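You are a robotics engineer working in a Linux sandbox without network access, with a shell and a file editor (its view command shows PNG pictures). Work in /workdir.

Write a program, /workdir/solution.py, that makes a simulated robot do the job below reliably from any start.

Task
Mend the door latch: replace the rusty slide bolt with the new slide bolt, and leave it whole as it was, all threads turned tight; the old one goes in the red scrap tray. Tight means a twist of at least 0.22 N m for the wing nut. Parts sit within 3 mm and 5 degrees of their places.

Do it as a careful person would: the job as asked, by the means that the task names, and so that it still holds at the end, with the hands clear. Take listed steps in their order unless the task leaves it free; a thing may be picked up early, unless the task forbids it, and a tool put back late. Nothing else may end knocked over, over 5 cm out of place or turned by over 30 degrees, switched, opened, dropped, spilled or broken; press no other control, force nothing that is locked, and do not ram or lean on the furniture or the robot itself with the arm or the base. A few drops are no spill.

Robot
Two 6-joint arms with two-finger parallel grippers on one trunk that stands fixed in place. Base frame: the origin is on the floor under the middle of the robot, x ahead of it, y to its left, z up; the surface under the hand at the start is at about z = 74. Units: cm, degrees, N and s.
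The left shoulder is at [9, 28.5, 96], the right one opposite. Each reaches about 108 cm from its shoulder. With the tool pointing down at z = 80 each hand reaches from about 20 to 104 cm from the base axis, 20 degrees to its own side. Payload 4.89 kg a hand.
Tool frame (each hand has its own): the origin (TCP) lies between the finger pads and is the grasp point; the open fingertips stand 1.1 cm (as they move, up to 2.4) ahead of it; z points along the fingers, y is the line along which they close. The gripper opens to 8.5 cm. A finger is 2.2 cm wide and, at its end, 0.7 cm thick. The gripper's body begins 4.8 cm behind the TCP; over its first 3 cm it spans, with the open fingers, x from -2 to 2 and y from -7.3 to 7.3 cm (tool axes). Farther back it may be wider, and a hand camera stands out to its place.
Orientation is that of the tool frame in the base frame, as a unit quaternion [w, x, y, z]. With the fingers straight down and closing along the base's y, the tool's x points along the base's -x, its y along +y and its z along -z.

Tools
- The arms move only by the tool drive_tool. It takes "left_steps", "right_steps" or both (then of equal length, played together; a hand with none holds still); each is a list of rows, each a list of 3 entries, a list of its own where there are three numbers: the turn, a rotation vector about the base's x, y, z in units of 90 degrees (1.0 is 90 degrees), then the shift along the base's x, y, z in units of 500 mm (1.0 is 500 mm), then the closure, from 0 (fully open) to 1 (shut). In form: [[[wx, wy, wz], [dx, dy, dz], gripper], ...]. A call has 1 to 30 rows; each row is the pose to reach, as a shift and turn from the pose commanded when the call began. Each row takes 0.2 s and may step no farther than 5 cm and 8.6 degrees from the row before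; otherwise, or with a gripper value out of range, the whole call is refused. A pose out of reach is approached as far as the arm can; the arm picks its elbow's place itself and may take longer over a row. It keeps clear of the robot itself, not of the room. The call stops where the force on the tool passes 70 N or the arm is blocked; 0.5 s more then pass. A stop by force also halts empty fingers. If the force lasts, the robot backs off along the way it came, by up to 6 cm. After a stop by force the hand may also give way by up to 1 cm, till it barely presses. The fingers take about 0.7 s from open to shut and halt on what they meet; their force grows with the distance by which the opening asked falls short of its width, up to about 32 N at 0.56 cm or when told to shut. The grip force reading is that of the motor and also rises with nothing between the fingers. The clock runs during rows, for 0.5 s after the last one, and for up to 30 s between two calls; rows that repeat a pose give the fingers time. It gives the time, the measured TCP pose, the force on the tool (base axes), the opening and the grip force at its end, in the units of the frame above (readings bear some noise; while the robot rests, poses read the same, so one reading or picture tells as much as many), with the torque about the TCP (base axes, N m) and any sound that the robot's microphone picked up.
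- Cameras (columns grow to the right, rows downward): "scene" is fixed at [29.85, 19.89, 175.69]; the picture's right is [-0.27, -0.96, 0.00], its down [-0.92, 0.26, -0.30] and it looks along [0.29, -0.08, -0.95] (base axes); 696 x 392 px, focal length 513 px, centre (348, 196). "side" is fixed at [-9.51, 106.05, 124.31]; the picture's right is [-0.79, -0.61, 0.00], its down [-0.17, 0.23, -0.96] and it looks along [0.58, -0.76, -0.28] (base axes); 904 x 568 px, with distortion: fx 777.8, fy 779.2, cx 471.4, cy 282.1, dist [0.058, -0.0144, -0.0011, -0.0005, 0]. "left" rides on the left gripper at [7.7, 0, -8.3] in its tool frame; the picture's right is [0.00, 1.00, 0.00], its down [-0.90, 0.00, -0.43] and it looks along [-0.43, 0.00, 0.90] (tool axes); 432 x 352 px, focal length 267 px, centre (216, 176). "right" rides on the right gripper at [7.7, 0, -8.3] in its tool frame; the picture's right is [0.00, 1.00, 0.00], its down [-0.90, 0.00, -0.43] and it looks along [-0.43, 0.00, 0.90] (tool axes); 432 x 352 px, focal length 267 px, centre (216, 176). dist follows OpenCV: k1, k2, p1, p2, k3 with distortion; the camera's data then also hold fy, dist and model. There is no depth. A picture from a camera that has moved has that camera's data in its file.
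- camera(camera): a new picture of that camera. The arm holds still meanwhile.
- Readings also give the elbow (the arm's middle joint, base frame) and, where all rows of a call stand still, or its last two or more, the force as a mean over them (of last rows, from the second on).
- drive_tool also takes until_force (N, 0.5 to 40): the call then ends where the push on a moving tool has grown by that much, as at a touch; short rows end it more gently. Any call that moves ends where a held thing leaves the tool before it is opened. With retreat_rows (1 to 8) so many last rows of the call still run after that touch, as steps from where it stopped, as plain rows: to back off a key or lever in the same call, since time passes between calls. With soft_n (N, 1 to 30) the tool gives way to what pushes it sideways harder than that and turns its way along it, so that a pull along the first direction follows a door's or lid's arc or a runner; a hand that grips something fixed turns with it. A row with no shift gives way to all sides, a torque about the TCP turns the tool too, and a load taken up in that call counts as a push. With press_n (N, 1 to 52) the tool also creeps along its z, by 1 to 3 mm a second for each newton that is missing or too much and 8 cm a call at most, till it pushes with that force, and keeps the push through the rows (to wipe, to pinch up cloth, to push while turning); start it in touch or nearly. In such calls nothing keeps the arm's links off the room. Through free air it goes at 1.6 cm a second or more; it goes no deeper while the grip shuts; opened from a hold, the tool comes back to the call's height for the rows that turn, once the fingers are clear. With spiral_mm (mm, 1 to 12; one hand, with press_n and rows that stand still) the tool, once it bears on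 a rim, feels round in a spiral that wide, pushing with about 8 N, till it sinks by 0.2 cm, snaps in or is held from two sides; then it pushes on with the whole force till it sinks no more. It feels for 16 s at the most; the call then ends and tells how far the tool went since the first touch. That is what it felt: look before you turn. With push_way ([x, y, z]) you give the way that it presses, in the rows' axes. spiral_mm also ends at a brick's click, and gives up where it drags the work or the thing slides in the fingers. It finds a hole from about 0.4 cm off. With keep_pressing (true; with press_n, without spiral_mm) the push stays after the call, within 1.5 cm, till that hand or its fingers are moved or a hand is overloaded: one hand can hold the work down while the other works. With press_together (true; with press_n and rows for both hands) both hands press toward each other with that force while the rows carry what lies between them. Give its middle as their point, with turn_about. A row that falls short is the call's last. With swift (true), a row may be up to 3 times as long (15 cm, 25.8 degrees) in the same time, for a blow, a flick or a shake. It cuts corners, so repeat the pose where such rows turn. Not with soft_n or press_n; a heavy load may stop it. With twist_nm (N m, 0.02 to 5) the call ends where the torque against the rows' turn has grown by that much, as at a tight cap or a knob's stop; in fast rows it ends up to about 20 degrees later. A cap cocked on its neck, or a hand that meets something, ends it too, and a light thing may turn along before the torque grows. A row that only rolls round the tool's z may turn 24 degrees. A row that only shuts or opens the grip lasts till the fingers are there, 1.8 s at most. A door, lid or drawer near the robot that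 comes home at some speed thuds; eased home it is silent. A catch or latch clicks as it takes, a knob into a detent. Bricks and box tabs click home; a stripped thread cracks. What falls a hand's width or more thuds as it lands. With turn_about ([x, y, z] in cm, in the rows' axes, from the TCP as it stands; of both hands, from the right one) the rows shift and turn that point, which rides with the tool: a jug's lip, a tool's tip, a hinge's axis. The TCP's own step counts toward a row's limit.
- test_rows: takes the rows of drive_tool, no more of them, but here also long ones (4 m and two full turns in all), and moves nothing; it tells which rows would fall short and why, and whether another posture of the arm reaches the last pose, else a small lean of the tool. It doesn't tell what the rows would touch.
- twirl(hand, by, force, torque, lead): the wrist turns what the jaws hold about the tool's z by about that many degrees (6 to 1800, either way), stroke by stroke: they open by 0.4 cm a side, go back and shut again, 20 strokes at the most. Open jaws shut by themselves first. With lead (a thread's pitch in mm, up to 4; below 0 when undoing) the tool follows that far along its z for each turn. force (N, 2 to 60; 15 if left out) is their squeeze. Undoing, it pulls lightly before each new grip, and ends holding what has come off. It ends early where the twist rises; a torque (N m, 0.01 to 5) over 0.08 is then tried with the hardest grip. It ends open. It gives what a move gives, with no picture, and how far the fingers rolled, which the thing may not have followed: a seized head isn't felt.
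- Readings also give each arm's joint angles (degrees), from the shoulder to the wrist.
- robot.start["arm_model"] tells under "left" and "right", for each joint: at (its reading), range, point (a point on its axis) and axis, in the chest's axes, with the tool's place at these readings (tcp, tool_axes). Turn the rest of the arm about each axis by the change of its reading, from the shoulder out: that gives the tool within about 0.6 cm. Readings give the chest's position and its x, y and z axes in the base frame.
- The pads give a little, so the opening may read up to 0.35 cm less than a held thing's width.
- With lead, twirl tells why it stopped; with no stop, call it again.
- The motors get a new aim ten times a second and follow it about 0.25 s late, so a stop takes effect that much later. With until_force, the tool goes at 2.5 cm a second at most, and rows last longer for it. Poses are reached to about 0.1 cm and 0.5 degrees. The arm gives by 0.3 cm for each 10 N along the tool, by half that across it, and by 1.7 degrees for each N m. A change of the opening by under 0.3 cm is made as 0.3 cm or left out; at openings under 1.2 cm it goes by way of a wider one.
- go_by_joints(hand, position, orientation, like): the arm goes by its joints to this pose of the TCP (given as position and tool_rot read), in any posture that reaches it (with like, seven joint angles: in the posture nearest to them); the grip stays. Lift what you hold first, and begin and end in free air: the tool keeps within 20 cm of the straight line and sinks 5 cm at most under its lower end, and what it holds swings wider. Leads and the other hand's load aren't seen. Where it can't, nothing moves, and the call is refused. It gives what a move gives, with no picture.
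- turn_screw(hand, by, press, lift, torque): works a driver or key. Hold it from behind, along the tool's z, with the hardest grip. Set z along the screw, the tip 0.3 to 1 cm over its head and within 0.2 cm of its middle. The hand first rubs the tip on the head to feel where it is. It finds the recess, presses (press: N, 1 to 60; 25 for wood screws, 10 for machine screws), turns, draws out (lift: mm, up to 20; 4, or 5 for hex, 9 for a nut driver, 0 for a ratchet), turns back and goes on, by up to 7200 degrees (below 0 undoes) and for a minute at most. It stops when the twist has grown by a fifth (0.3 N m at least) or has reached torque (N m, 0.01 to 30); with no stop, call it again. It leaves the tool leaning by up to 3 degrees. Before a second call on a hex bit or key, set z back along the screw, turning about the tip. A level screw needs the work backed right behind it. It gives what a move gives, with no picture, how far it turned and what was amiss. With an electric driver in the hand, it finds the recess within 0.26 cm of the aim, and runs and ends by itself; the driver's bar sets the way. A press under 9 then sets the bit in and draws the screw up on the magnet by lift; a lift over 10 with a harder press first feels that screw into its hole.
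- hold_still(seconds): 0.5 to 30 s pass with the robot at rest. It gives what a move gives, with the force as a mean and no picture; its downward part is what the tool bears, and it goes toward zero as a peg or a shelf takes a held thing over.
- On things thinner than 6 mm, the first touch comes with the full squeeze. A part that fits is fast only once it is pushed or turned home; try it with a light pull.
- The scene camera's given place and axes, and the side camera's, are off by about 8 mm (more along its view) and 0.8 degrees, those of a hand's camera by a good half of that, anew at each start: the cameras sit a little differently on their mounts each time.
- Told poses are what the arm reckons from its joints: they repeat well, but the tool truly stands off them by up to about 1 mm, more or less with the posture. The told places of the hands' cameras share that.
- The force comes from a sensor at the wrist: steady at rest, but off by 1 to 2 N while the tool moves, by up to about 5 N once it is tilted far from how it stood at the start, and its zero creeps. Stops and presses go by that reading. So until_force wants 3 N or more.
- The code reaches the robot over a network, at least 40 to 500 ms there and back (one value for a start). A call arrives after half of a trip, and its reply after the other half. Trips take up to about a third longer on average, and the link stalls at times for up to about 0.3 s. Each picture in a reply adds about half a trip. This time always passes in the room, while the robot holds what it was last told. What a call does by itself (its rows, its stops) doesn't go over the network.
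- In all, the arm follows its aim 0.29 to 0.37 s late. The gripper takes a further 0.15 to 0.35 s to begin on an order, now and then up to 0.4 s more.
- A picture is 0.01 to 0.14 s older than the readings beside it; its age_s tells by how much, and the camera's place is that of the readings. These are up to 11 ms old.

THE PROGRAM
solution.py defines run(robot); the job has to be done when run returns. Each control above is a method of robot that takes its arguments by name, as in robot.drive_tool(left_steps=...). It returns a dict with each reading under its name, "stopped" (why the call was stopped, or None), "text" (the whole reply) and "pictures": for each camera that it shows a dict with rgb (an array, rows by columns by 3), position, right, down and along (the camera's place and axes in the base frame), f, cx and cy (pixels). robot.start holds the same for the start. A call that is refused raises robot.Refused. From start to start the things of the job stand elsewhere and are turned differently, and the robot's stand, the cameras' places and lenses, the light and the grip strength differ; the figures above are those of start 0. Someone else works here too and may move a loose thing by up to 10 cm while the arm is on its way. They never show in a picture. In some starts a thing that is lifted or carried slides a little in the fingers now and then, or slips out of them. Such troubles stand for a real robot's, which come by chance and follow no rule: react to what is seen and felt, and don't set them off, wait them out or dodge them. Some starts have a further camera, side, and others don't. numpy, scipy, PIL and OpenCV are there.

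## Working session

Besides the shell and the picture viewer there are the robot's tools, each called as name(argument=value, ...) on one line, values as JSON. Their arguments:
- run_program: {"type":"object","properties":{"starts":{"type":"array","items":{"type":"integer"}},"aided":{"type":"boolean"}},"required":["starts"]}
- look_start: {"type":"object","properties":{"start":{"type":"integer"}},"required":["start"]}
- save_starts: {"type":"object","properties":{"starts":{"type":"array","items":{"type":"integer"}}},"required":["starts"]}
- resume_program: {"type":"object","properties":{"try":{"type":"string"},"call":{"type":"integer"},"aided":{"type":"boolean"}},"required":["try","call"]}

Start 0 reads:
clock: 0.0
left_position: [61.34, 40.68, 106.11]
left_tool_rot: [0.0, 0.0, 1.0, 0.0]
left_ft_force: [0.0, 0.0, 0.0]
left_moment: [0.0, 0.0, 0.0]
left_width: 8.52
left_grasp_force: 0.1
left_joint angles: [-12.6, 7.2, 0.0, 94.3, 101.5, 90.0, -12.6]
left_elbow: [11.3, 42.49, 138.2]
right_position: [63.67, -13.89, 105.39]
right_tool_rot: [0.0, 0.0, 1.0, -0.001]
right_ft_force: [0.0, 0.0, 0.0]
right_moment: [0.0, 0.0, 0.0]
right_width: 8.52
right_grasp_force: 0.0
right_joint angles: [13.9, 19.4, 0.0, 80.2, 99.5, 90.1, 13.9]
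right_elbow: [19.5, -37.9, 136.09]
chest position: [0.01, -0.01, 96.0]
chest axes: [[1.0, 0.0, 0.0], [0.0, 1.0, 0.0], [0.0, 0.0, 1.0]]
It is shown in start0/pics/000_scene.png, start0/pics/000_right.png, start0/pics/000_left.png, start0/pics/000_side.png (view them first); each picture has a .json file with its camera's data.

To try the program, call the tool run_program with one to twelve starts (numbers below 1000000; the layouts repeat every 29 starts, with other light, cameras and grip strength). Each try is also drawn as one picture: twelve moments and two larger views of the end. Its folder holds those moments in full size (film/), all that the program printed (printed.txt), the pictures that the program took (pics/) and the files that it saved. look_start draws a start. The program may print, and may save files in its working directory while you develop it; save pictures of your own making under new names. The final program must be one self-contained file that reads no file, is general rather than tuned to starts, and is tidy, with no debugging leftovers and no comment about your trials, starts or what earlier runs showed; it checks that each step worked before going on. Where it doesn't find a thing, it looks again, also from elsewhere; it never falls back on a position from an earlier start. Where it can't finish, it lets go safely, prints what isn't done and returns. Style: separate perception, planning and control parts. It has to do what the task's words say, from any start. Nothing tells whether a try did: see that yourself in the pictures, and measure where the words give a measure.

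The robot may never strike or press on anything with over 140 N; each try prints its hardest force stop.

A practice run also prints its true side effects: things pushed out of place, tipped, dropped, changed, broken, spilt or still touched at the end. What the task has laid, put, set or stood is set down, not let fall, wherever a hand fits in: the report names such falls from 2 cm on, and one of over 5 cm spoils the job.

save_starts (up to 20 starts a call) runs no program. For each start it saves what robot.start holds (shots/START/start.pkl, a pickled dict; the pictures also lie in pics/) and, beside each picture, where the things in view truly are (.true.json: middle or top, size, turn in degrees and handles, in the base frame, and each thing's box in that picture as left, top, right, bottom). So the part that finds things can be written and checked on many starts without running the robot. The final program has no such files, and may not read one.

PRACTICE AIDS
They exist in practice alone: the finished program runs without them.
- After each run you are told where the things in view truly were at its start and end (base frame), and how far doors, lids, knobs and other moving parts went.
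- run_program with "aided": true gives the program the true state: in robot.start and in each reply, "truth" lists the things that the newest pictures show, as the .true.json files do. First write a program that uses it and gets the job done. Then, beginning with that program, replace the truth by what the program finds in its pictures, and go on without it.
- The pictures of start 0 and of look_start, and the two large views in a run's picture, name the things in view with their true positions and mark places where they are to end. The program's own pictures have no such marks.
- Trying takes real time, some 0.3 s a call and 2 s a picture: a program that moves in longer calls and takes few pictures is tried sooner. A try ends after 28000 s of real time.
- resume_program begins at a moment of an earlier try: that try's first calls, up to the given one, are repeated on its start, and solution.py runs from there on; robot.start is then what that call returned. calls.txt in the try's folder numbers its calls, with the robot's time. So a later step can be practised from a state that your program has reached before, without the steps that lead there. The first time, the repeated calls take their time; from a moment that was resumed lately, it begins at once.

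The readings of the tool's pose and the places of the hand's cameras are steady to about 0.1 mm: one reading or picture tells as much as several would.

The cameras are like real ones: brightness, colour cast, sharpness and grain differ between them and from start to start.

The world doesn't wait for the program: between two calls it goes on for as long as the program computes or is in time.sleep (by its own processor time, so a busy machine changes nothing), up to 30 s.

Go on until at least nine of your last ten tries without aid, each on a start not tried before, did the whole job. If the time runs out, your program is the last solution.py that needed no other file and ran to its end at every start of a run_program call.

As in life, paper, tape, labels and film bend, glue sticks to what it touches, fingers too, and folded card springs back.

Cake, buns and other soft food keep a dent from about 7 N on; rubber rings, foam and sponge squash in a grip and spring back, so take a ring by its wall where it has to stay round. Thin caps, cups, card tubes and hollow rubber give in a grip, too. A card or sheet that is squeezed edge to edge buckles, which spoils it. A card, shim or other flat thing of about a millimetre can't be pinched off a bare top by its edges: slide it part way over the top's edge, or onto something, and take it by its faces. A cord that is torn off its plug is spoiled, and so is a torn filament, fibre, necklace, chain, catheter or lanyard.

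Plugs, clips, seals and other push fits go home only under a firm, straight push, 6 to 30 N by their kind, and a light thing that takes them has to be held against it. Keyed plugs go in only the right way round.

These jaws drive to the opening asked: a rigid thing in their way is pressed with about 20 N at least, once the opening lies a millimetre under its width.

```bash
cd /workdir; ls -laR . | head -50; cat start0/pics/*.json; nproc; free -g; python3 --version
```

```text
.:
total 16
drwxr-xr-x  4 agent agent 4096 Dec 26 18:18 .
drwxr-xr-x 22 root  root  4096 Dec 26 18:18 ..
drwxr-xr-x  2 agent agent 4096 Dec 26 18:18 pics
drwxr-xr-x  3 agent agent 4096 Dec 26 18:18 start0

./pics:
total 8
drwxr-xr-x 2 agent agent 4096 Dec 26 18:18 .
drwxr-xr-x 4 agent agent 4096 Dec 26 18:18 ..

./start0:
total 12
drwxr-xr-x 3 agent agent 4096 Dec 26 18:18 .
drwxr-xr-x 4 agent agent 4096 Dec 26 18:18 ..
drwxr-xr-x 2 agent agent 4096 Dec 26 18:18 pics

./start0/pics:
total 1500
drwxr-xr-x 2 agent agent   4096 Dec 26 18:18 .
drwxr-xr-x 3 agent agent   4096 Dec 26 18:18 ..
-rw-r--r-- 1 agent agent    193 Jan  1  1970 000_left.json
-rw-r--r-- 1 agent agent 194238 Jan  1  1970 000_left.png
-rw-r--r-- 1 agent agent    194 Jan  1  1970 000_right.json
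-rw-r--r-- 1 agent agent 179590 Jan  1  1970 000_right.png
-rw-r--r-- 1 agent agent    196 Jan  1  1970 000_scene.json
-rw-r--r-- 1 agent agent 415247 Jan  1  1970 000_scene.png
-rw-r--r-- 1 agent agent    277 Jan  1  1970 000_side.json
-rw-r--r-- 1 agent agent 715847 Jan  1  1970 000_side.png
{"position": [53.68, 40.75, 114.54], "right": [0.0008, 1.0, -0.0008], "down": [0.9033, -0.0004, 0.429], "along": [0.429, -0.0011, -0.9033], "f": 267.3, "cx": 216.0, "cy": 176.0, "age_s": 0.091}{"position": [56.01, -13.84, 113.72], "right": [0.0012, 1.0, -0.0018], "down": [0.9029, -0.0003, 0.4298], "along": [0.4298, -0.0021, -0.9029], "f": 267.3, "cx": 216.0, "cy": 176.0, "age_s": 0.1}{"position": [29.85, 19.89, 175.69], "right": [-0.2712, -0.9625, 0.0], "down": [-0.9168, 0.2584, -0.3044], "along": [0.293, -0.0826, -0.9525], "f": 512.7, "cx": 348.0, "cy": 196.0, "age_s": 0.107}{"position": [-9.51, 106.05, 124.31], "right": [-0.7944, -0.6074, 0.0], "down": [-0.1728, 0.2259, -0.9587], "along": [0.5824, -0.7615, -0.2844], "f": 777.8, "cx": 471.4, "cy": 282.1, "fy": 779.2, "dist": [0.058, -0.0144, -0.0011, -0.0005, 0], "model": "radial", "age_s": 0.111}2
               total        used        free      shared  buff/cache   available
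Mem:               3           0           3           0           0           3
Swap:              0           0           0
Python 3.13.15
```

View /workdir/start0/pics/000_scene.png

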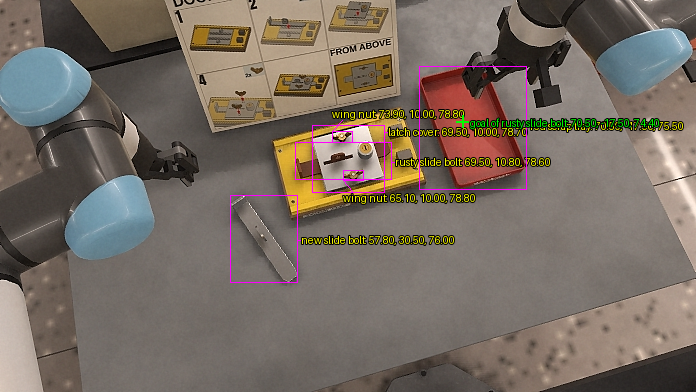

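View /workdir/start0/pics/000_right.png

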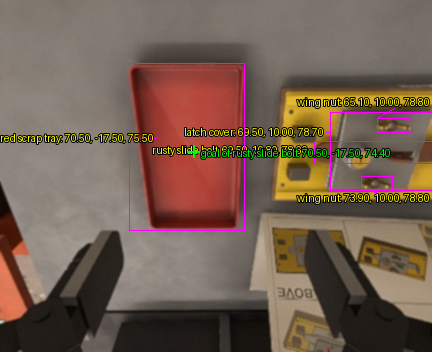

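View /workdir/start0/pics/000_left.png

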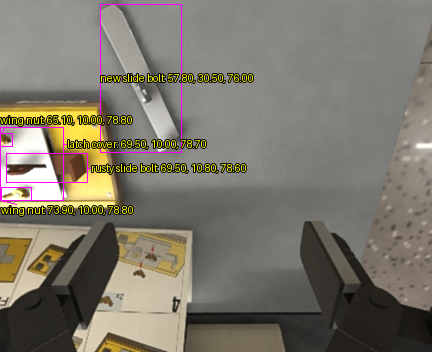

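View /workdir/start0/pics/000_side.png

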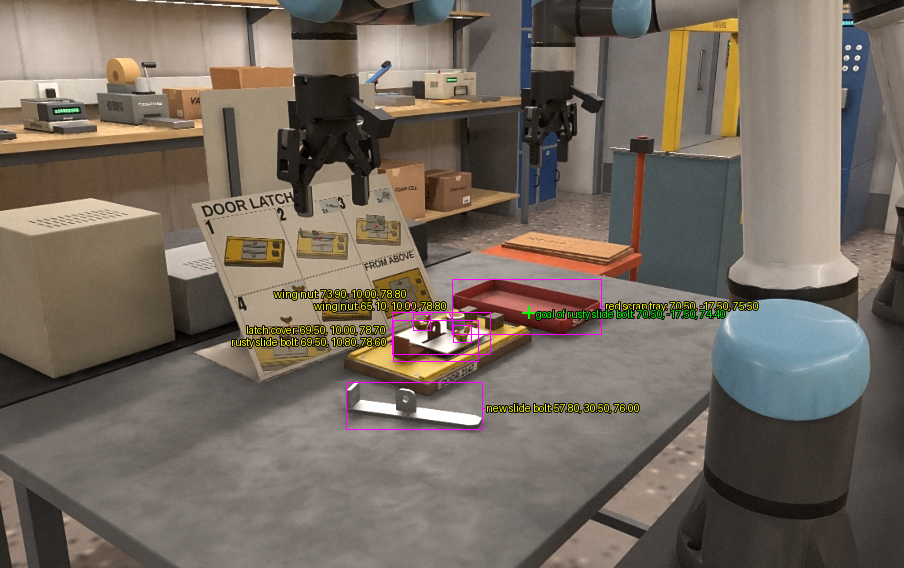

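save_starts(starts=[0,1,2,3,4,5,6,7,8,9,10,11,12,13,14])

```text
shots/0: start.pkl, pics/000_scene.true.json, pics/000_right.true.json, pics/000_left.true.json, pics/000_side.true.json
shots/1: start.pkl, pics/000_scene.true.json, pics/000_right.true.json, pics/000_left.true.json, pics/000_side.true.json
shots/2: start.pkl, pics/000_scene.true.json, pics/000_right.true.json, pics/000_left.true.json, pics/000_side.true.json
shots/3: start.pkl, pics/000_scene.true.json, pics/000_right.true.json, pics/000_left.true.json, pics/000_side.true.json
shots/4: start.pkl, pics/000_scene.true.json, pics/000_right.true.json, pics/000_left.true.json, pics/000_side.true.json
shots/5: start.pkl, pics/000_scene.true.json, pics/000_right.true.json, pics/000_left.true.json, pics/000_side.true.json
shots/6: start.pkl, pics/000_scene.true.json, pics/000_right.true.json, pics/000_left.true.json, pics/000_side.true.json
shots/7: start.pkl, pics/000_scene.true.json, pics/000_right.true.json, pics/000_left.true.json, pics/000_side.true.json
shots/8: start.pkl, pics/000_scene.true.json, pics/000_right.true.json, pics/000_left.true.json, pics/000_side.true.json
shots/9: start.pkl, pics/000_scene.true.json, pics/000_right.true.json, pics/000_left.true.json, pics/000_side.true.json
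shots/10: start.pkl, pics/000_scene.true.json, pics/000_right.true.json, pics/000_left.true.json, pics/000_side.true.json
shots/11: start.pkl, pics/000_scene.true.json, pics/000_right.true.json, pics/000_left.true.json, pics/000_side.true.json
shots/12: start.pkl, pics/000_scene.true.json, pics/000_right.true.json, pics/000_left.true.json, pics/000_side.true.json
shots/13: start.pkl, pics/000_scene.true.json, pics/000_right.true.json, pics/000_left.true.json, pics/000_side.true.json
shots/14: start.pkl, pics/000_scene.true.json, pics/000_right.true.json, pics/000_left.true.json, pics/000_side.true.json
```

```bash
cd /workdir; ls shots/0 shots/0/pics; cat shots/0/pics/000_scene.true.json; echo; python3 -c "
import pickle
d=pickle.load(open('shots/0/start.pkl','rb'))
for k,v in d.items():
    if k=='pictures':
        for c,p in v.items(): print(c,{a:(b if a!='rgb' else b.shape) for a,b in p.items()})
    else: print(k,':',v)
"; pip list 2>/dev/null
```

```text
shots/0:
pics
start.pkl

shots/0/pics:
000_left.json
000_left.png
000_left.true.json
000_right.json
000_right.png
000_right.true.json
000_scene.json
000_scene.png
000_scene.true.json
000_side.json
000_side.png
000_side.true.json
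{"time_s": 0.0, "things": [{"name": "new slide bolt", "centre": [57.8, 30.5, 76.0], "size": [19.5, 3.2, 4.0], "yaw": -159.0, "tilt": 0, "foot_top_z": [74.0, 78.0], "box": [230, 195, 297, 282]}, {"name": "latch cover", "centre": [69.5, 10.0, 78.7], "size": [12.0, 12.0, 2.7], "yaw": -90.0, "tilt": 0, "foot_top_z": [77.4, 80.1], "box": [312, 125, 384, 192]}, {"name": "wing nut", "centre": [65.1, 10.0, 78.8], "size": [4.2, 1.7, 2.2], "yaw": -90.0, "tilt": 0, "foot_top_z": [77.7, 79.8], "box": [343, 170, 363, 180]}, {"name": "wing nut", "centre": [73.9, 10.0, 78.8], "size": [4.2, 1.7, 2.2], "yaw": -90.0, "tilt": 0, "foot_top_z": [77.7, 79.8], "box": [332, 131, 352, 142]}, {"name": "rusty slide bolt", "centre": [69.5, 10.8, 78.6], "size": [19.5, 3.2, 4.0], "yaw": -90.0, "tilt": 0, "foot_top_z": [76.6, 80.6], "box": [295, 142, 391, 179]}, {"name": "red scrap tray", "top": [70.5, -17.5, 74.4], "size": [13.8, 24.8], "yaw": -90.0}, {"name": "red scrap tray", "centre": [70.5, -17.5, 75.5], "size": [15.0, 26.0, 3.0], "yaw": -90.0, "tilt": 0, "foot_top_z": [74.0, 77.0], "box": [419, 66, 526, 189]}]}
stopped : None
text : clock: 0.0
left_position: [61.34, 40.68, 106.11]
left_tool_rot: [0.0, 0.0, 1.0, 0.0]
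left_ft_force: [0.0, 0.0, 0.0]
left_moment: [0.0, 0.0, 0.0]
left_width: 8.52
left_grasp_force: 0.1
left_joint angles: [-12.6, 7.2, 0.0, 94.3, 101.5, 90.0, -12.6]
left_elbow: [11.3, 42.49, 138.2]
right_position: [63.67, -13.89, 105.39]
right_tool_rot: [0.0, 0.0, 1.0, -0.001]
right_ft_force: [0.0, 0.0, 0.0]
right_moment: [0.0, 0.0, 0.0]
right_width: 8.52
right_grasp_force: 0.0
right_joint angles: [13.9, 19.4, 0.0, 80.2, 99.5, 90.1, 13.9]
right_elbow: [19.5, -37.9, 136.09]
chest position: [0.01, -0.01, 96.0]
chest axes: [[1.0, 0.0, 0.0], [0.0, 1.0, 0.0], [0.0, 0.0, 1.0]]
clock : 0.0
left_position : [61.34, 40.68, 106.11]
left_tool_rot : [0.0, 0.0, 1.0, 0.0]
left_ft_force : [0.0, 0.0, 0.0]
left_moment : [0.0, 0.0, 0.0]
left_width : 8.52
left_grasp_force : 0.1
left_joint angles : [-12.6, 7.2, 0.0, 94.3, 101.5, 90.0, -12.6]
left_elbow : [11.3, 42.49, 138.2]
right_position : [63.67, -13.89, 105.39]
right_tool_rot : [0.0, 0.0, 1.0, -0.001]
right_ft_force : [0.0, 0.0, 0.0]
right_moment : [0.0, 0.0, 0.0]
right_width : 8.52
right_grasp_force : 0.0
right_joint angles : [13.9, 19.4, 0.0, 80.2, 99.5, 90.1, 13.9]
right_elbow : [19.5, -37.9, 136.09]
chest position : [0.01, -0.01, 96.0]
chest axes : [[1.0, 0.0, 0.0], [0.0, 1.0, 0.0], [0.0, 0.0, 1.0]]
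scene {'position': array([ 29.85,  19.89, 175.69]), 'right': array([-0.2712, -0.9625,  0.    ]), 'down': array([-0.9168,  0.2584, -0.3044]), 'along': array([ 0.293 , -0.0826, -0.9525]), 'f': 512.7, 'cx': 348.0, 'cy': 196.0, 'age_s': 0.107, 'rgb': (392, 696, 3)}
right {'position': array([ 56.01, -13.84, 113.72]), 'right': array([ 0.0012,  1.    , -0.0018]), 'down': array([ 9.029e-01, -3.000e-04,  4.298e-01]), 'along': array([ 0.4298, -0.0021, -0.9029]), 'f': 267.3, 'cx': 216.0, 'cy': 176.0, 'age_s': 0.1, 'rgb': (352, 432, 3)}
left {'position': array([ 53.68,  40.75, 114.54]), 'right': array([ 8.e-04,  1.e+00, -8.e-04]), 'down': array([ 9.033e-01, -4.000e-04,  4.290e-01]), 'along': array([ 0.429 , -0.0011, -0.9033]), 'f': 267.3, 'cx': 216.0, 'cy': 176.0, 'age_s': 0.091, 'rgb': (352, 432, 3)}
side {'position': array([ -9.51, 106.05, 124.31]), 'right': array([-0.7944, -0.6074,  0.    ]), 'down': array([-0.1728,  0.2259, -0.9587]), 'along': array([ 0.5824, -0.7615, -0.2844]), 'f': 777.8, 'cx': 471.4, 'cy': 282.1, 'fy': 779.2, 'dist': array([ 0.058 , -0.0144, -0.0011, -0.0005,  0.    ]), 'model': 'radial', 'age_s': 0.111, 'rgb': (568, 904, 3)}
arm_model : {'left': {'at': [-12.63, 7.18, 0.0, 94.33, 101.47, 90.01, -12.61], 'range': [[-170.0, 170.0], [-95.0, 112.0], [0.0, 0.0], [2.0, 164.0], [-66.0, 273.0], [-170.0, 170.0], [-175.0, 175.0]], 'point': [[6.0, 42.0, 0.0], [9.02, 28.53, 0.0], [9.02, 28.53, 0.0], [11.34, 42.48, 42.17], [48.82, 50.88, 34.34], [51.6, 38.48, 34.34], [61.35, 40.67, 24.33]], 'axis': [[0.0, 0.0, -1.0], [-0.2186, 0.9758, 0.0], [0.0, 0.0, 0.0], [-0.2186, 0.9758, 0.0], [0.2186, -0.9758, 0.0], [0.9758, 0.2186, -0.0008], [0.0008, -0.0001, 1.0]], 'slides': [False, False, False, False, False, False, False], 'tcp': [61.34, 40.67, 10.13], 'tool_axes': [[-1.0, -0.0003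, 0.0008], [-0.0003, 1.0, 0.0001], [-0.0008, 0.0001, -1.0]]}, 'right': {'at': [13.94, 19.36, 0.0, 80.18, 99.54, 90.05, 13.95], 'range': [[-170.0, 170.0], [-95.0, 112.0], [0.0, 0.0], [2.0, 164.0], [-66.0, 273.0], [-170.0, 170.0], [-175.0, 175.0]], 'point': [[6.0, -42.0, 0.0], [2.68, -28.61, 0.0], [2.68, -28.61, 0.0], [19.51, -37.93, 40.1], [57.03, -28.62, 33.6], [53.97, -16.29, 33.6], [63.68, -13.89, 23.6]], 'axis': [[0.0, 0.0, 1.0], [-0.2408, 0.9706, 0.0], [0.0, 0.0, 0.0], [-0.2408, 0.9706, 0.0], [0.2408, -0.9706, 0.0], [-0.9706, -0.2408, 0.0], [0.0002, -0.0009, -1.0]], 'slides': [False, False, False, False, False, False, False], 'tcp': [63.68, -13.9, 9.4], 'tool_axes': [[-1.0, 0.0002, -0.0002], [0.0002, 1.0, -0.0009], [0.0002, -0.0009, -1.0]]}}
```

save_starts(starts=[15,16,17,18,19,20,21,22,23,24,25,26,27,28])

```text
shots/15: start.pkl, pics/000_scene.true.json, pics/000_right.true.json, pics/000_left.true.json, pics/000_side.true.json
shots/16: start.pkl, pics/000_scene.true.json, pics/000_right.true.json, pics/000_left.true.json, pics/000_side.true.json
shots/17: start.pkl, pics/000_scene.true.json, pics/000_right.true.json, pics/000_left.true.json, pics/000_side.true.json
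shots/18: start.pkl, pics/000_scene.true.json, pics/000_right.true.json, pics/000_left.true.json, pics/000_side.true.json
shots/19: start.pkl, pics/000_scene.true.json, pics/000_right.true.json, pics/000_left.true.json, pics/000_side.true.json
shots/20: start.pkl, pics/000_scene.true.json, pics/000_right.true.json, pics/000_left.true.json, pics/000_side.true.json
shots/21: start.pkl, pics/000_scene.true.json, pics/000_right.true.json, pics/000_left.true.json, pics/000_side.true.json
shots/22: start.pkl, pics/000_scene.true.json, pics/000_right.true.json, pics/000_left.true.json, pics/000_side.true.json
shots/23: start.pkl, pics/000_scene.true.json, pics/000_right.true.json, pics/000_left.true.json, pics/000_side.true.json
shots/24: start.pkl, pics/000_scene.true.json, pics/000_right.true.json, pics/000_left.true.json, pics/000_side.true.json
shots/25: start.pkl, pics/000_scene.true.json, pics/000_right.true.json, pics/000_left.true.json, pics/000_side.true.json
shots/26: start.pkl, pics/000_scene.true.json, pics/000_right.true.json, pics/000_left.true.json, pics/000_side.true.json
shots/27: start.pkl, pics/000_scene.true.json, pics/000_right.true.json, pics/000_left.true.json, pics/000_side.true.json
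shots/28: start.pkl, pics/000_scene.true.json, pics/000_right.true.json, pics/000_left.true.json, pics/000_side.true.json
```

```bash
cd /workdir; mkdir -p dev; cat > dev/summ.py <<'E'
import json,glob,pickle,sys,os
for s in sorted(int(x) for x in os.listdir('shots')):
    d=pickle.load(open(f'shots/{s}/start.pkl','rb'))
    print('==',s,list(d['pictures']),d['left_position'],d['right_position'],d['left_tool_rot'],d['right_tool_rot'],d['chest position'])
    seen=[]
    for f in glob.glob(f'shots/{s}/pics/*.true.json'):
        for t in json.load(open(f))['things']:
            t.pop('box',None)
            if t not in seen and 'centre' in t: seen.append(t)
    for t in sorted(seen,key=lambda t:t['name']): print('   ',t['name'],t['centre'],t['size'],t['yaw'],t['foot_top_z'])
E
python3 dev/summ.py
```

```text
== 0 ['scene', 'right', 'left', 'side'] [61.34, 40.68, 106.11] [63.67, -13.89, 105.39] [0.0, 0.0, 1.0, 0.0] [0.0, 0.0, 1.0, -0.001] [0.01, -0.01, 96.0]
    latch cover [69.5, 10.0, 78.7] [12.0, 12.0, 2.7] -90.0 [77.4, 80.1]
    new slide bolt [57.8, 30.5, 76.0] [19.5, 3.2, 4.0] -159.0 [74.0, 78.0]
    red scrap tray [70.5, -17.5, 75.5] [15.0, 26.0, 3.0] -90.0 [74.0, 77.0]
    rusty slide bolt [69.5, 10.8, 78.6] [19.5, 3.2, 4.0] -90.0 [76.6, 80.6]
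    wing nut [65.1, 10.0, 78.8] [4.2, 1.7, 2.2] -90.0 [77.7, 79.8]
    wing nut [73.9, 10.0, 78.8] [4.2, 1.7, 2.2] -90.0 [77.7, 79.8]
== 1 ['scene', 'right', 'left', 'side'] [60.49, 24.82, 108.12] [64.78, -29.59, 101.35] [-0.001, -0.001, 1.0, 0.0] [0.0, 0.0, 1.0, 0.0] [-0.01, -0.01, 95.99]
    latch cover [74.5, -5.0, 78.7] [12.0, 12.0, 2.7] -90.0 [77.4, 80.1]
    new slide bolt [73.1, 25.3, 76.0] [19.5, 3.2, 4.0] -78.0 [74.0, 78.0]
    red scrap tray [75.5, -32.5, 75.5] [15.0, 26.0, 3.0] -90.0 [74.0, 77.0]
    rusty slide bolt [74.5, -4.2, 78.6] [19.5, 3.2, 4.0] -90.0 [76.6, 80.6]
    wing nut [70.1, -5.0, 78.8] [4.2, 1.7, 2.2] -90.0 [77.7, 79.8]
    wing nut [78.9, -5.0, 78.8] [4.2, 1.7, 2.2] -90.0 [77.7, 79.8]
== 2 ['scene', 'right', 'left', 'side'] [57.65, 33.07, 108.82] [54.69, -12.22, 106.7] [0.0, 0.0, 1.0, 0.0] [0.0, 0.0, 1.0, 0.0] [0.01, -0.02, 96.02]
    latch cover [69.5, 10.0, 78.7] [12.0, 12.0, 2.7] -90.0 [77.4, 80.1]
    new slide bolt [43.0, 23.5, 76.0] [19.5, 3.2, 4.0] 92.0 [74.0, 78.0]
    red scrap tray [70.5, -17.5, 75.5] [15.0, 26.0, 3.0] -90.0 [74.0, 77.0]
    rusty slide bolt [69.5, 10.8, 78.6] [19.5, 3.2, 4.0] -90.0 [76.6, 80.6]
    wing nut [65.1, 10.0, 78.8] [4.2, 1.7, 2.2] -90.0 [77.7, 79.8]
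    wing nut [73.9, 10.0, 78.8] [4.2, 1.7, 2.2] -90.0 [77.7, 79.8]
== 3 ['scene', 'right', 'left', 'side'] [61.64, 24.18, 108.86] [65.46, -26.09, 108.22] [0.0, 0.0, 1.0, 0.0] [0.0, 0.0, 1.0, 0.0] [-0.0, -0.0, 96.02]
    latch cover [74.5, -5.0, 78.7] [12.0, 12.0, 2.7] -90.0 [77.4, 80.1]
    new slide bolt [63.7, 34.1, 76.0] [19.5, 3.2, 4.0] -178.0 [74.0, 78.0]
    red scrap tray [75.5, -32.5, 75.5] [15.0, 26.0, 3.0] -90.0 [74.0, 77.0]
    rusty slide bolt [74.5, -4.2, 78.6] [19.5, 3.2, 4.0] -90.0 [76.6, 80.6]
    wing nut [70.1, -5.0, 78.8] [4.2, 1.7, 2.2] -90.0 [77.7, 79.8]
    wing nut [78.9, -5.0, 78.8] [4.2, 1.7, 2.2] -90.0 [77.7, 79.8]
== 4 ['scene', 'right', 'left', 'side'] [58.5, 23.76, 106.46] [50.67, -24.13, 107.26] [0.001, -0.002, 1.0, 0.001] [0.0, 0.0, 1.0, 0.0] [0.0, 0.01, 95.99]
    latch cover [69.5, -5.0, 78.7] [12.0, 12.0, 2.7] -90.0 [77.4, 80.1]
    leaflet [90.4, 2.5, 87.3] [42.0, 19.3, 26.5] -90.0 [74.0, 100.5]
    new slide bolt [48.4, 9.7, 76.0] [19.5, 3.2, 4.0] 111.0 [74.0, 78.0]
    red scrap tray [70.5, -32.5, 75.5] [15.0, 26.0, 3.0] -90.0 [74.0, 77.0]
    rusty slide bolt [69.5, -4.2, 78.6] [19.5, 3.2, 4.0] -90.0 [76.6, 80.6]
    wing nut [65.1, -5.0, 78.8] [4.2, 1.7, 2.2] -90.0 [77.7, 79.8]
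    wing nut [73.9, -5.0, 78.8] [4.2, 1.7, 2.2] -90.0 [77.7, 79.8]
== 5 ['scene', 'right', 'left', 'side'] [55.4, 8.41, 100.59] [52.51, -31.15, 109.12] [0.001, 0.0, 1.0, 0.0] [0.0, 0.0, 1.0, 0.0] [-0.02, -0.0, 95.99]
    latch cover [74.5, -10.0, 78.7] [12.0, 12.0, 2.7] -90.0 [77.4, 80.1]
    new slide bolt [57.1, -6.9, 76.0] [19.5, 3.2, 4.0] -45.0 [74.0, 78.0]
    red scrap tray [75.5, -37.5, 75.5] [15.0, 26.0, 3.0] -90.0 [74.0, 77.0]
    rusty slide bolt [74.5, -9.2, 78.6] [19.5, 3.2, 4.0] -90.0 [76.6, 80.6]
    wing nut [70.1, -10.0, 78.8] [4.2, 1.7, 2.2] -90.0 [77.7, 79.8]
    wing nut [78.9, -10.0, 78.8] [4.2, 1.7, 2.2] -90.0 [77.7, 79.8]
== 6 ['scene', 'right', 'left', 'side'] [64.49, 27.79, 106.37] [59.59, -29.37, 110.4] [0.0, 0.0, 1.0, 0.0] [0.0, -0.001, 1.0, 0.0] [0.01, -0.0, 96.01]
    latch cover [69.5, 0.0, 78.7] [12.0, 12.0, 2.7] -90.0 [77.4, 80.1]
    new slide bolt [72.6, 35.3, 76.0] [19.5, 3.2, 4.0] 133.0 [74.0, 78.0]
    red scrap tray [70.5, -27.5, 75.5] [15.0, 26.0, 3.0] -90.0 [74.0, 77.0]
    rusty slide bolt [69.5, 0.8, 78.6] [19.5, 3.2, 4.0] -90.0 [76.6, 80.6]
    wing nut [65.1, 0.0, 78.8] [4.2, 1.7, 2.2] -90.0 [77.7, 79.8]
    wing nut [73.9, 0.0, 78.8] [4.2, 1.7, 2.2] -90.0 [77.7, 79.8]
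== 7 ['scene', 'right', 'left', 'side'] [49.56, 26.27, 109.81] [53.87, -15.19, 107.88] [0.0, -0.001, 1.0, 0.0] [0.0, 0.0, 1.0, -0.001] [0.01, -0.01, 96.0]
    latch cover [69.5, 5.0, 78.7] [12.0, 12.0, 2.7] -90.0 [77.4, 80.1]
    new slide bolt [60.8, 23.2, 76.0] [19.5, 3.2, 4.0] -167.0 [74.0, 78.0]
    red scrap tray [70.5, -22.5, 75.5] [15.0, 26.0, 3.0] -90.0 [74.0, 77.0]
    rusty slide bolt [69.5, 5.8, 78.6] [19.5, 3.2, 4.0] -90.0 [76.6, 80.6]
    wing nut [65.1, 5.0, 78.8] [4.2, 1.7, 2.2] -90.0 [77.7, 79.8]
    wing nut [73.9, 5.0, 78.8] [4.2, 1.7, 2.2] -90.0 [77.7, 79.8]
== 8 ['scene', 'right', 'left', 'side'] [59.97, 28.9, 100.63] [53.39, -17.09, 110.03] [0.0, 0.0, 1.0, 0.0] [-0.001, 0.0, 1.0, 0.0] [-0.01, -0.0, 96.01]
    latch cover [69.5, 5.0, 78.7] [12.0, 12.0, 2.7] -90.0 [77.4, 80.1]
    leaflet [93.9, 9.6, 87.3] [42.0, 19.3, 26.5] -86.0 [74.0, 100.5]
    new slide bolt [70.8, 34.4, 76.0] [19.5, 3.2, 4.0] -8.0 [74.0, 78.0]
    red scrap tray [70.5, -22.5, 75.5] [15.0, 26.0, 3.0] -90.0 [74.0, 77.0]
    rusty slide bolt [69.5, 5.8, 78.6] [19.5, 3.2, 4.0] -90.0 [76.6, 80.6]
    wing nut [65.1, 5.0, 78.8] [4.2, 1.7, 2.2] -90.0 [77.7, 79.8]
    wing nut [73.9, 5.0, 78.8] [4.2, 1.7, 2.2] -90.0 [77.7, 79.8]
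== 9 ['scene', 'right', 'left', 'side'] [58.25, 24.47, 100.73] [69.06, -41.48, 104.14] [0.0, 0.0, 1.0, 0.0] [0.0, 0.0, 1.0, 0.0] [0.0, 0.0, 95.99]
    latch cover [74.5, -5.0, 78.7] [12.0, 12.0, 2.7] -90.0 [77.4, 80.1]
    new slide bolt [61.8, 21.7, 76.0] [19.5, 3.2, 4.0] -106.0 [74.0, 78.0]
    red scrap tray [75.5, -32.5, 75.5] [15.0, 26.0, 3.0] -90.0 [74.0, 77.0]
    rusty slide bolt [74.5, -4.2, 78.6] [19.5, 3.2, 4.0] -90.0 [76.6, 80.6]
    wing nut [70.1, -5.0, 78.8] [4.2, 1.7, 2.2] -90.0 [77.7, 79.8]
    wing nut [78.9, -5.0, 78.8] [4.2, 1.7, 2.2] -90.0 [77.7, 79.8]
== 10 ['scene', 'right', 'left', 'side'] [67.6, 18.08, 100.8] [66.02, -31.85, 101.0] [0.0, -0.001, 1.0, 0.0] [0.0, 0.0, 1.0, 0.0] [-0.0, -0.0, 95.99]
    latch cover [69.5, -5.0, 78.7] [12.0, 12.0, 2.7] -90.0 [77.4, 80.1]
    leaflet [96.7, -12.9, 87.3] [42.0, 19.3, 26.5] -92.0 [74.0, 100.5]
    new slide bolt [72.9, 17.5, 76.0] [19.5, 3.2, 4.0] -8.0 [74.0, 78.0]
    red scrap tray [70.5, -32.5, 75.5] [15.0, 26.0, 3.0] -90.0 [74.0, 77.0]
    rusty slide bolt [69.5, -4.2, 78.6] [19.5, 3.2, 4.0] -90.0 [76.6, 80.6]
    wing nut [65.1, -5.0, 78.8] [4.2, 1.7, 2.2] -90.0 [77.7, 79.8]
    wing nut [73.9, -5.0, 78.8] [4.2, 1.7, 2.2] -90.0 [77.7, 79.8]
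== 11 ['scene', 'right', 'left', 'side'] [64.06, 42.69, 103.72] [52.53, -19.46, 102.04] [-0.001, 0.0, 1.0, 0.0] [0.0, -0.001, 1.0, 0.0] [0.0, 0.01, 95.98]
    latch cover [79.5, 10.0, 78.7] [12.0, 12.0, 2.7] -90.0 [77.4, 80.1]
    new slide bolt [67.6, 31.0, 76.0] [19.5, 3.2, 4.0] 39.0 [74.0, 78.0]
    red scrap tray [80.5, -17.5, 75.5] [15.0, 26.0, 3.0] -90.0 [74.0, 77.0]
    rusty slide bolt [79.5, 10.8, 78.6] [19.5, 3.2, 4.0] -90.0 [76.6, 80.6]
    wing nut [75.1, 10.0, 78.8] [4.2, 1.7, 2.2] -90.0 [77.7, 79.8]
    wing nut [83.9, 10.0, 78.8] [4.2, 1.7, 2.2] -90.0 [77.7, 79.8]
== 12 ['scene', 'right', 'left', 'side'] [51.17, 22.94, 108.88] [63.3, -27.06, 109.17] [0.0, 0.0, 1.0, 0.0] [0.0, -0.001, 1.0, 0.0] [-0.01, -0.0, 96.01]
    latch cover [64.5, 0.0, 78.7] [12.0, 12.0, 2.7] -90.0 [77.4, 80.1]
    leaflet [90.2, -6.4, 87.3] [42.0, 19.3, 26.5] -89.0 [74.0, 100.5]
    new slide bolt [47.7, 21.7, 76.0] [19.5, 3.2, 4.0] -151.0 [74.0, 78.0]
    red scrap tray [65.5, -27.5, 75.5] [15.0, 26.0, 3.0] -90.0 [74.0, 77.0]
    rusty slide bolt [64.5, 0.8, 78.6] [19.5, 3.2, 4.0] -90.0 [76.6, 80.6]
    wing nut [60.1, 0.0, 78.8] [4.2, 1.7, 2.2] -90.0 [77.7, 79.8]
    wing nut [68.9, 0.0, 78.8] [4.2, 1.7, 2.2] -90.0 [77.7, 79.8]
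== 13 ['scene', 'right', 'left', 'side'] [53.09, 17.91, 107.48] [59.98, -29.09, 103.73] [0.0, 0.0, 1.0, 0.0] [0.0, 0.0, 1.0, 0.0] [-0.0, -0.01, 95.99]
    latch cover [69.5, -5.0, 78.7] [12.0, 12.0, 2.7] -90.0 [77.4, 80.1]
    new slide bolt [62.2, 26.6, 76.0] [19.5, 3.2, 4.0] 144.0 [74.0, 78.0]
    red scrap tray [70.5, -32.5, 75.5] [15.0, 26.0, 3.0] -90.0 [74.0, 77.0]
    rusty slide bolt [69.5, -4.2, 78.6] [19.5, 3.2, 4.0] -90.0 [76.6, 80.6]
    wing nut [65.1, -5.0, 78.8] [4.2, 1.7, 2.2] -90.0 [77.7, 79.8]
    wing nut [73.9, -5.0, 78.8] [4.2, 1.7, 2.2] -90.0 [77.7, 79.8]
== 14 ['scene', 'right', 'left', 'side'] [52.76, 18.95, 110.09] [54.66, -28.2, 106.84] [0.0, 0.0, 1.0, 0.0] [0.0, 0.0, 1.0, 0.0] [0.0, 0.0, 96.0]
    latch cover [64.5, -5.0, 78.7] [12.0, 12.0, 2.7] -90.0 [77.4, 80.1]
    new slide bolt [66.8, 34.0, 76.0] [19.5, 3.2, 4.0] -119.0 [74.0, 78.0]
    red scrap tray [65.5, -32.5, 75.5] [15.0, 26.0, 3.0] -90.0 [74.0, 77.0]
    rusty slide bolt [64.5, -4.2, 78.6] [19.5, 3.2, 4.0] -90.0 [76.6, 80.6]
    wing nut [60.1, -5.0, 78.8] [4.2, 1.7, 2.2] -90.0 [77.7, 79.8]
    wing nut [68.9, -5.0, 78.8] [4.2, 1.7, 2.2] -90.0 [77.7, 79.8]
== 15 ['scene', 'right', 'left', 'side'] [66.41, 18.73, 102.03] [60.76, -37.62, 108.1] [0.0, -0.001, 1.0, 0.0] [0.001, -0.001, 1.0, -0.001] [0.0, -0.0, 96.0]
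    latch cover [74.5, -10.0, 78.7] [12.0, 12.0, 2.7] -90.0 [77.4, 80.1]
    leaflet [97.0, 0.6, 87.3] [42.0, 19.3, 26.5] -92.0 [74.0, 100.5]
    new slide bolt [46.7, 9.2, 76.0] [19.5, 3.2, 4.0] -40.0 [74.0, 78.0]
    red scrap tray [75.5, -37.5, 75.5] [15.0, 26.0, 3.0] -90.0 [74.0, 77.0]
    rusty slide bolt [74.5, -9.2, 78.6] [19.5, 3.2, 4.0] -90.0 [76.6, 80.6]
    wing nut [70.1, -10.0, 78.8] [4.2, 1.7, 2.2] -90.0 [77.7, 79.8]
    wing nut [78.9, -10.0, 78.8] [4.2, 1.7, 2.2] -90.0 [77.7, 79.8]
== 16 ['scene', 'right', 'left', 'side'] [58.63, 29.81, 105.39] [56.26, -20.19, 99.99] [0.001, -0.001, 1.0, 0.0] [0.0, 0.0, 1.0, 0.0] [-0.0, -0.0, 95.99]
    latch cover [79.5, 0.0, 78.7] [12.0, 12.0, 2.7] -90.0 [77.4, 80.1]
    new slide bolt [69.7, 28.2, 76.0] [19.5, 3.2, 4.0] 94.0 [74.0, 78.0]
    red scrap tray [80.5, -27.5, 75.5] [15.0, 26.0, 3.0] -90.0 [74.0, 77.0]
    rusty slide bolt [79.5, 0.8, 78.6] [19.5, 3.2, 4.0] -90.0 [76.6, 80.6]
    wing nut [75.1, 0.0, 78.8] [4.2, 1.7, 2.2] -90.0 [77.7, 79.8]
    wing nut [83.9, 0.0, 78.8] [4.2, 1.7, 2.2] -90.0 [77.7, 79.8]
== 17 ['scene', 'right', 'left', 'side'] [51.84, 21.28, 109.68] [52.0, -20.87, 105.8] [-0.001, 0.0, 1.0, 0.0] [-0.001, 0.0, 1.0, 0.0] [0.01, 0.0, 95.98]
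    latch cover [69.5, -5.0, 78.7] [12.0, 12.0, 2.7] -90.0 [77.4, 80.1]
    new slide bolt [52.6, 33.3, 76.0] [19.5, 3.2, 4.0] -110.0 [74.0, 78.0]
    red scrap tray [70.5, -32.5, 75.5] [15.0, 26.0, 3.0] -90.0 [74.0, 77.0]
    rusty slide bolt [69.5, -4.2, 78.6] [19.5, 3.2, 4.0] -90.0 [76.6, 80.6]
    wing nut [65.1, -5.0, 78.8] [4.2, 1.7, 2.2] -90.0 [77.7, 79.8]
    wing nut [73.9, -5.0, 78.8] [4.2, 1.7, 2.2] -90.0 [77.7, 79.8]
== 18 ['scene', 'right', 'left', 'side'] [59.83, 33.0, 106.54] [63.52, -14.49, 103.94] [0.0, 0.0, 1.0, 0.0] [0.0, 0.0, 1.0, 0.0] [0.01, 0.01, 96.01]
    latch cover [64.5, 5.0, 78.7] [12.0, 12.0, 2.7] -90.0 [77.4, 80.1]
    leaflet [87.8, 8.9, 87.3] [42.0, 19.3, 26.5] -96.0 [74.0, 100.5]
    new slide bolt [60.7, 35.3, 76.0] [19.5, 3.2, 4.0] -175.0 [74.0, 78.0]
    red scrap tray [65.5, -22.5, 75.5] [15.0, 26.0, 3.0] -90.0 [74.0, 77.0]
    rusty slide bolt [64.5, 5.8, 78.6] [19.5, 3.2, 4.0] -90.0 [76.6, 80.6]
    wing nut [60.1, 5.0, 78.8] [4.2, 1.7, 2.2] -90.0 [77.7, 79.8]
    wing nut [68.9, 5.0, 78.8] [4.2, 1.7, 2.2] -90.0 [77.7, 79.8]
== 19 ['scene', 'right', 'left', 'side'] [57.75, 29.17, 109.37] [61.12, -27.63, 105.92] [0.001, 0.0, 1.0, 0.0] [-0.001, 0.0, 1.0, 0.0] [-0.02, -0.0, 96.0]
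    latch cover [74.5, 5.0, 78.7] [12.0, 12.0, 2.7] -90.0 [77.4, 80.1]
    new slide bolt [90.7, 35.3, 76.0] [19.5, 3.2, 4.0] -41.0 [74.0, 78.0]
    red scrap tray [75.5, -22.5, 75.5] [15.0, 26.0, 3.0] -90.0 [74.0, 77.0]
    rusty slide bolt [74.5, 5.8, 78.6] [19.5, 3.2, 4.0] -90.0 [76.6, 80.6]
    wing nut [70.1, 5.0, 78.8] [4.2, 1.7, 2.2] -90.0 [77.7, 79.8]
    wing nut [78.9, 5.0, 78.8] [4.2, 1.7, 2.2] -90.0 [77.7, 79.8]
== 20 ['scene', 'right', 'left', 'side'] [57.34, 24.74, 99.83] [53.78, -15.88, 108.6] [0.0, 0.0, 1.0, 0.0] [0.0, 0.0, 1.0, 0.0] [0.01, -0.01, 96.0]
    latch cover [64.5, 5.0, 78.7] [12.0, 12.0, 2.7] -90.0 [77.4, 80.1]
    leaflet [90.6, 15.6, 87.3] [42.0, 19.3, 26.5] -92.0 [74.0, 100.5]
    new slide bolt [53.4, 28.0, 76.0] [19.5, 3.2, 4.0] 31.0 [74.0, 78.0]
    red scrap tray [65.5, -22.5, 75.5] [15.0, 26.0, 3.0] -90.0 [74.0, 77.0]
    rusty slide bolt [64.5, 5.8, 78.6] [19.5, 3.2, 4.0] -90.0 [76.6, 80.6]
    wing nut [60.1, 5.0, 78.8] [4.2, 1.7, 2.2] -90.0 [77.7, 79.8]
    wing nut [68.9, 5.0, 78.8] [4.2, 1.7, 2.2] -90.0 [77.7, 79.8]
== 21 ['scene', 'right', 'left', 'side'] [59.21, 39.92, 108.27] [52.51, -19.69, 102.93] [0.0, 0.0, 1.0, 0.0] [0.0, 0.0, 1.0, 0.0] [0.0, 0.01, 95.99]
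    latch cover [64.5, 10.0, 78.7] [12.0, 12.0, 2.7] -90.0 [77.4, 80.1]
    leaflet [87.0, 15.6, 87.3] [42.0, 19.3, 26.5] -80.0 [74.0, 100.5]
    new slide bolt [37.0, 25.8, 76.0] [19.5, 3.2, 4.0] -24.0 [74.0, 78.0]
    red scrap tray [65.5, -17.5, 75.5] [15.0, 26.0, 3.0] -90.0 [74.0, 77.0]
    rusty slide bolt [64.5, 10.8, 78.6] [19.5, 3.2, 4.0] -90.0 [76.6, 80.6]
    wing nut [60.1, 10.0, 78.8] [4.2, 1.7, 2.2] -90.0 [77.7, 79.8]
    wing nut [68.9, 10.0, 78.8] [4.2, 1.7, 2.2] -90.0 [77.7, 79.8]
== 22 ['scene', 'right', 'left', 'side'] [66.34, 19.23, 104.74] [60.13, -25.67, 106.13] [-0.002, 0.002, 1.0, 0.0] [0.0, 0.0, 1.0, 0.001] [-0.0, 0.02, 95.99]
    latch cover [64.5, -5.0, 78.7] [12.0, 12.0, 2.7] -90.0 [77.4, 80.1]
    leaflet [90.6, -7.2, 87.3] [42.0, 19.3, 26.5] -89.0 [74.0, 100.5]
    new slide bolt [73.2, 24.5, 76.0] [19.5, 3.2, 4.0] 176.0 [74.0, 78.0]
    red scrap tray [65.5, -32.5, 75.5] [15.0, 26.0, 3.0] -90.0 [74.0, 77.0]
    rusty slide bolt [64.5, -4.2, 78.6] [19.5, 3.2, 4.0] -90.0 [76.6, 80.6]
    wing nut [60.1, -5.0, 78.8] [4.2, 1.7, 2.2] -90.0 [77.7, 79.8]
    wing nut [68.9, -5.0, 78.8] [4.2, 1.7, 2.2] -90.0 [77.7, 79.8]
== 23 ['scene', 'right', 'left', 'side'] [53.31, 17.18, 109.72] [57.33, -23.73, 105.91] [-0.001, 0.001, 1.0, 0.0] [0.0, 0.0, 1.0, 0.0] [-0.0, 0.0, 96.01]
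    latch cover [69.5, 0.0, 78.7] [12.0, 12.0, 2.7] -90.0 [77.4, 80.1]
    new slide bolt [54.0, 26.0, 76.0] [19.5, 3.2, 4.0] 80.0 [74.0, 78.0]
    red scrap tray [70.5, -27.5, 75.5] [15.0, 26.0, 3.0] -90.0 [74.0, 77.0]
    rusty slide bolt [69.5, 0.8, 78.6] [19.5, 3.2, 4.0] -90.0 [76.6, 80.6]
    wing nut [65.1, 0.0, 78.8] [4.2, 1.7, 2.2] -90.0 [77.7, 79.8]
    wing nut [73.9, 0.0, 78.8] [4.2, 1.7, 2.2] -90.0 [77.7, 79.8]
== 24 ['scene', 'right', 'left', 'side'] [56.44, 18.93, 108.76] [57.17, -22.03, 105.32] [0.0, 0.0, 1.0, 0.0] [0.0, 0.0, 1.0, 0.0] [0.01, 0.01, 95.99]
    latch cover [74.5, 0.0, 78.7] [12.0, 12.0, 2.7] -90.0 [77.4, 80.1]
    new slide bolt [55.9, 21.3, 76.0] [19.5, 3.2, 4.0] 38.0 [74.0, 78.0]
    red scrap tray [75.5, -27.5, 75.5] [15.0, 26.0, 3.0] -90.0 [74.0, 77.0]
    rusty slide bolt [74.5, 0.8, 78.6] [19.5, 3.2, 4.0] -90.0 [76.6, 80.6]
    wing nut [70.1, 0.0, 78.8] [4.2, 1.7, 2.2] -90.0 [77.7, 79.8]
    wing nut [78.9, 0.0, 78.8] [4.2, 1.7, 2.2] -90.0 [77.7, 79.8]
== 25 ['scene', 'right', 'left', 'side'] [63.49, 35.15, 110.19] [57.37, -26.83, 110.13] [0.001, 0.0, 1.0, 0.0] [0.0, 0.0, 1.0, 0.0] [0.01, -0.01, 96.0]
    latch cover [74.5, 0.0, 78.7] [12.0, 12.0, 2.7] -90.0 [77.4, 80.1]
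    new slide bolt [69.6, 39.6, 76.0] [19.5, 3.2, 4.0] 30.0 [74.0, 78.0]
    red scrap tray [75.5, -27.5, 75.5] [15.0, 26.0, 3.0] -90.0 [74.0, 77.0]
    rusty slide bolt [74.5, 0.8, 78.6] [19.5, 3.2, 4.0] -90.0 [76.6, 80.6]
    wing nut [70.1, 0.0, 78.8] [4.2, 1.7, 2.2] -90.0 [77.7, 79.8]
    wing nut [78.9, 0.0, 78.8] [4.2, 1.7, 2.2] -90.0 [77.7, 79.8]
== 26 ['scene', 'right', 'left', 'side'] [60.15, 37.97, 103.81] [59.96, -16.55, 101.83] [-0.001, 0.0, 1.0, 0.0] [0.0, 0.0, 1.0, 0.0] [-0.01, 0.01, 96.02]
    latch cover [69.5, 10.0, 78.7] [12.0, 12.0, 2.7] -90.0 [77.4, 80.1]
    new slide bolt [62.9, 37.9, 76.0] [19.5, 3.2, 4.0] -137.0 [74.0, 78.0]
    red scrap tray [70.5, -17.5, 75.5] [15.0, 26.0, 3.0] -90.0 [74.0, 77.0]
    rusty slide bolt [69.5, 10.8, 78.6] [19.5, 3.2, 4.0] -90.0 [76.6, 80.6]
    wing nut [65.1, 10.0, 78.8] [4.2, 1.7, 2.2] -90.0 [77.7, 79.8]
    wing nut [73.9, 10.0, 78.8] [4.2, 1.7, 2.2] -90.0 [77.7, 79.8]
== 27 ['scene', 'right', 'left', 'side'] [54.24, 14.18, 103.81] [64.35, -35.94, 108.37] [0.0, -0.001, 1.0, 0.0] [0.001, -0.002, 1.0, -0.001] [0.01, 0.01, 95.99]
    latch cover [69.5, -5.0, 78.7] [12.0, 12.0, 2.7] -90.0 [77.4, 80.1]
    new slide bolt [54.6, 16.6, 76.0] [19.5, 3.2, 4.0] -159.0 [74.0, 78.0]
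    red scrap tray [70.5, -32.5, 75.5] [15.0, 26.0, 3.0] -90.0 [74.0, 77.0]
    rusty slide bolt [69.5, -4.2, 78.6] [19.5, 3.2, 4.0] -90.0 [76.6, 80.6]
    wing nut [65.1, -5.0, 78.8] [4.2, 1.7, 2.2] -90.0 [77.7, 79.8]
    wing nut [73.9, -5.0, 78.8] [4.2, 1.7, 2.2] -90.0 [77.7, 79.8]
== 28 ['scene', 'right', 'left', 'side'] [53.24, 17.61, 107.96] [46.91, -30.65, 109.65] [0.0, -0.001, 1.0, 0.0] [-0.001, -0.001, 1.0, 0.001] [-0.0, -0.0, 95.99]
    latch cover [64.5, -5.0, 78.7] [12.0, 12.0, 2.7] -90.0 [77.4, 80.1]
    new slide bolt [48.4, 12.9, 76.0] [19.5, 3.2, 4.0] -138.0 [74.0, 78.0]
    red scrap tray [65.5, -32.5, 75.5] [15.0, 26.0, 3.0] -90.0 [74.0, 77.0]
    rusty slide bolt [64.5, -4.2, 78.6] [19.5, 3.2, 4.0] -90.0 [76.6, 80.6]
    wing nut [60.1, -5.0, 78.8] [4.2, 1.7, 2.2] -90.0 [77.7, 79.8]
    wing nut [68.9, -5.0, 78.8] [4.2, 1.7, 2.2] -90.0 [77.7, 79.8]
```

```bash
cd /workdir; cat > dev/mont.py <<'E'
import pickle,sys,numpy as np,cv2
from PIL import Image
def mont(ims,cols):
    h=max(i.shape[0] for i in ims);w=max(i.shape[1] for i in ims)
    rows=(len(ims)+cols-1)//cols
    M=np.zeros((rows*h,cols*w,3),np.uint8)
    for k,i in enumerate(ims):
        M[k//cols*h:k//cols*h+i.shape[0],k%cols*w:k%cols*w+i.shape[1]]=i
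    return M
if __name__=='__main__':
    cam=sys.argv[1]; ss=[int(x) for x in sys.argv[4:]]
    ims=[]
    for s in ss:
        i=pickle.load(open(f'shots/{s}/start.pkl','rb'))['pictures'][cam]['rgb'].copy()
        cv2.putText(i,str(s),(5,25),0,0.8,(0,255,0),2); ims.append(i)
    Image.fromarray(mont(ims,int(sys.argv[2]))).save(sys.argv[3])
E
mkdir -p v; python3 dev/mont.py scene 3 v/m1.png 0 1 2 3 4 5 6 7 8 9 10 11; python3 dev/mont.py scene 3 v/m2.png 12 13 14 15 16 17 18 19 20 21 22 23
python3 -c "
import pickle,cv2
from PIL import Image
d=pickle.load(open('shots/0/start.pkl','rb'))['pictures']
Image.fromarray(cv2.resize(d['scene']['rgb'][0:300,170:540],None,fx=4,fy=4,interpolation=cv2.INTER_CUBIC)).save('v/a.png')
Image.fromarray(cv2.resize(d['side']['rgb'][170:450,180:620],None,fx=3.5,fy=3.5,interpolation=cv2.INTER_CUBIC)).save('v/b.png')
"
```

```text
(no output)
```

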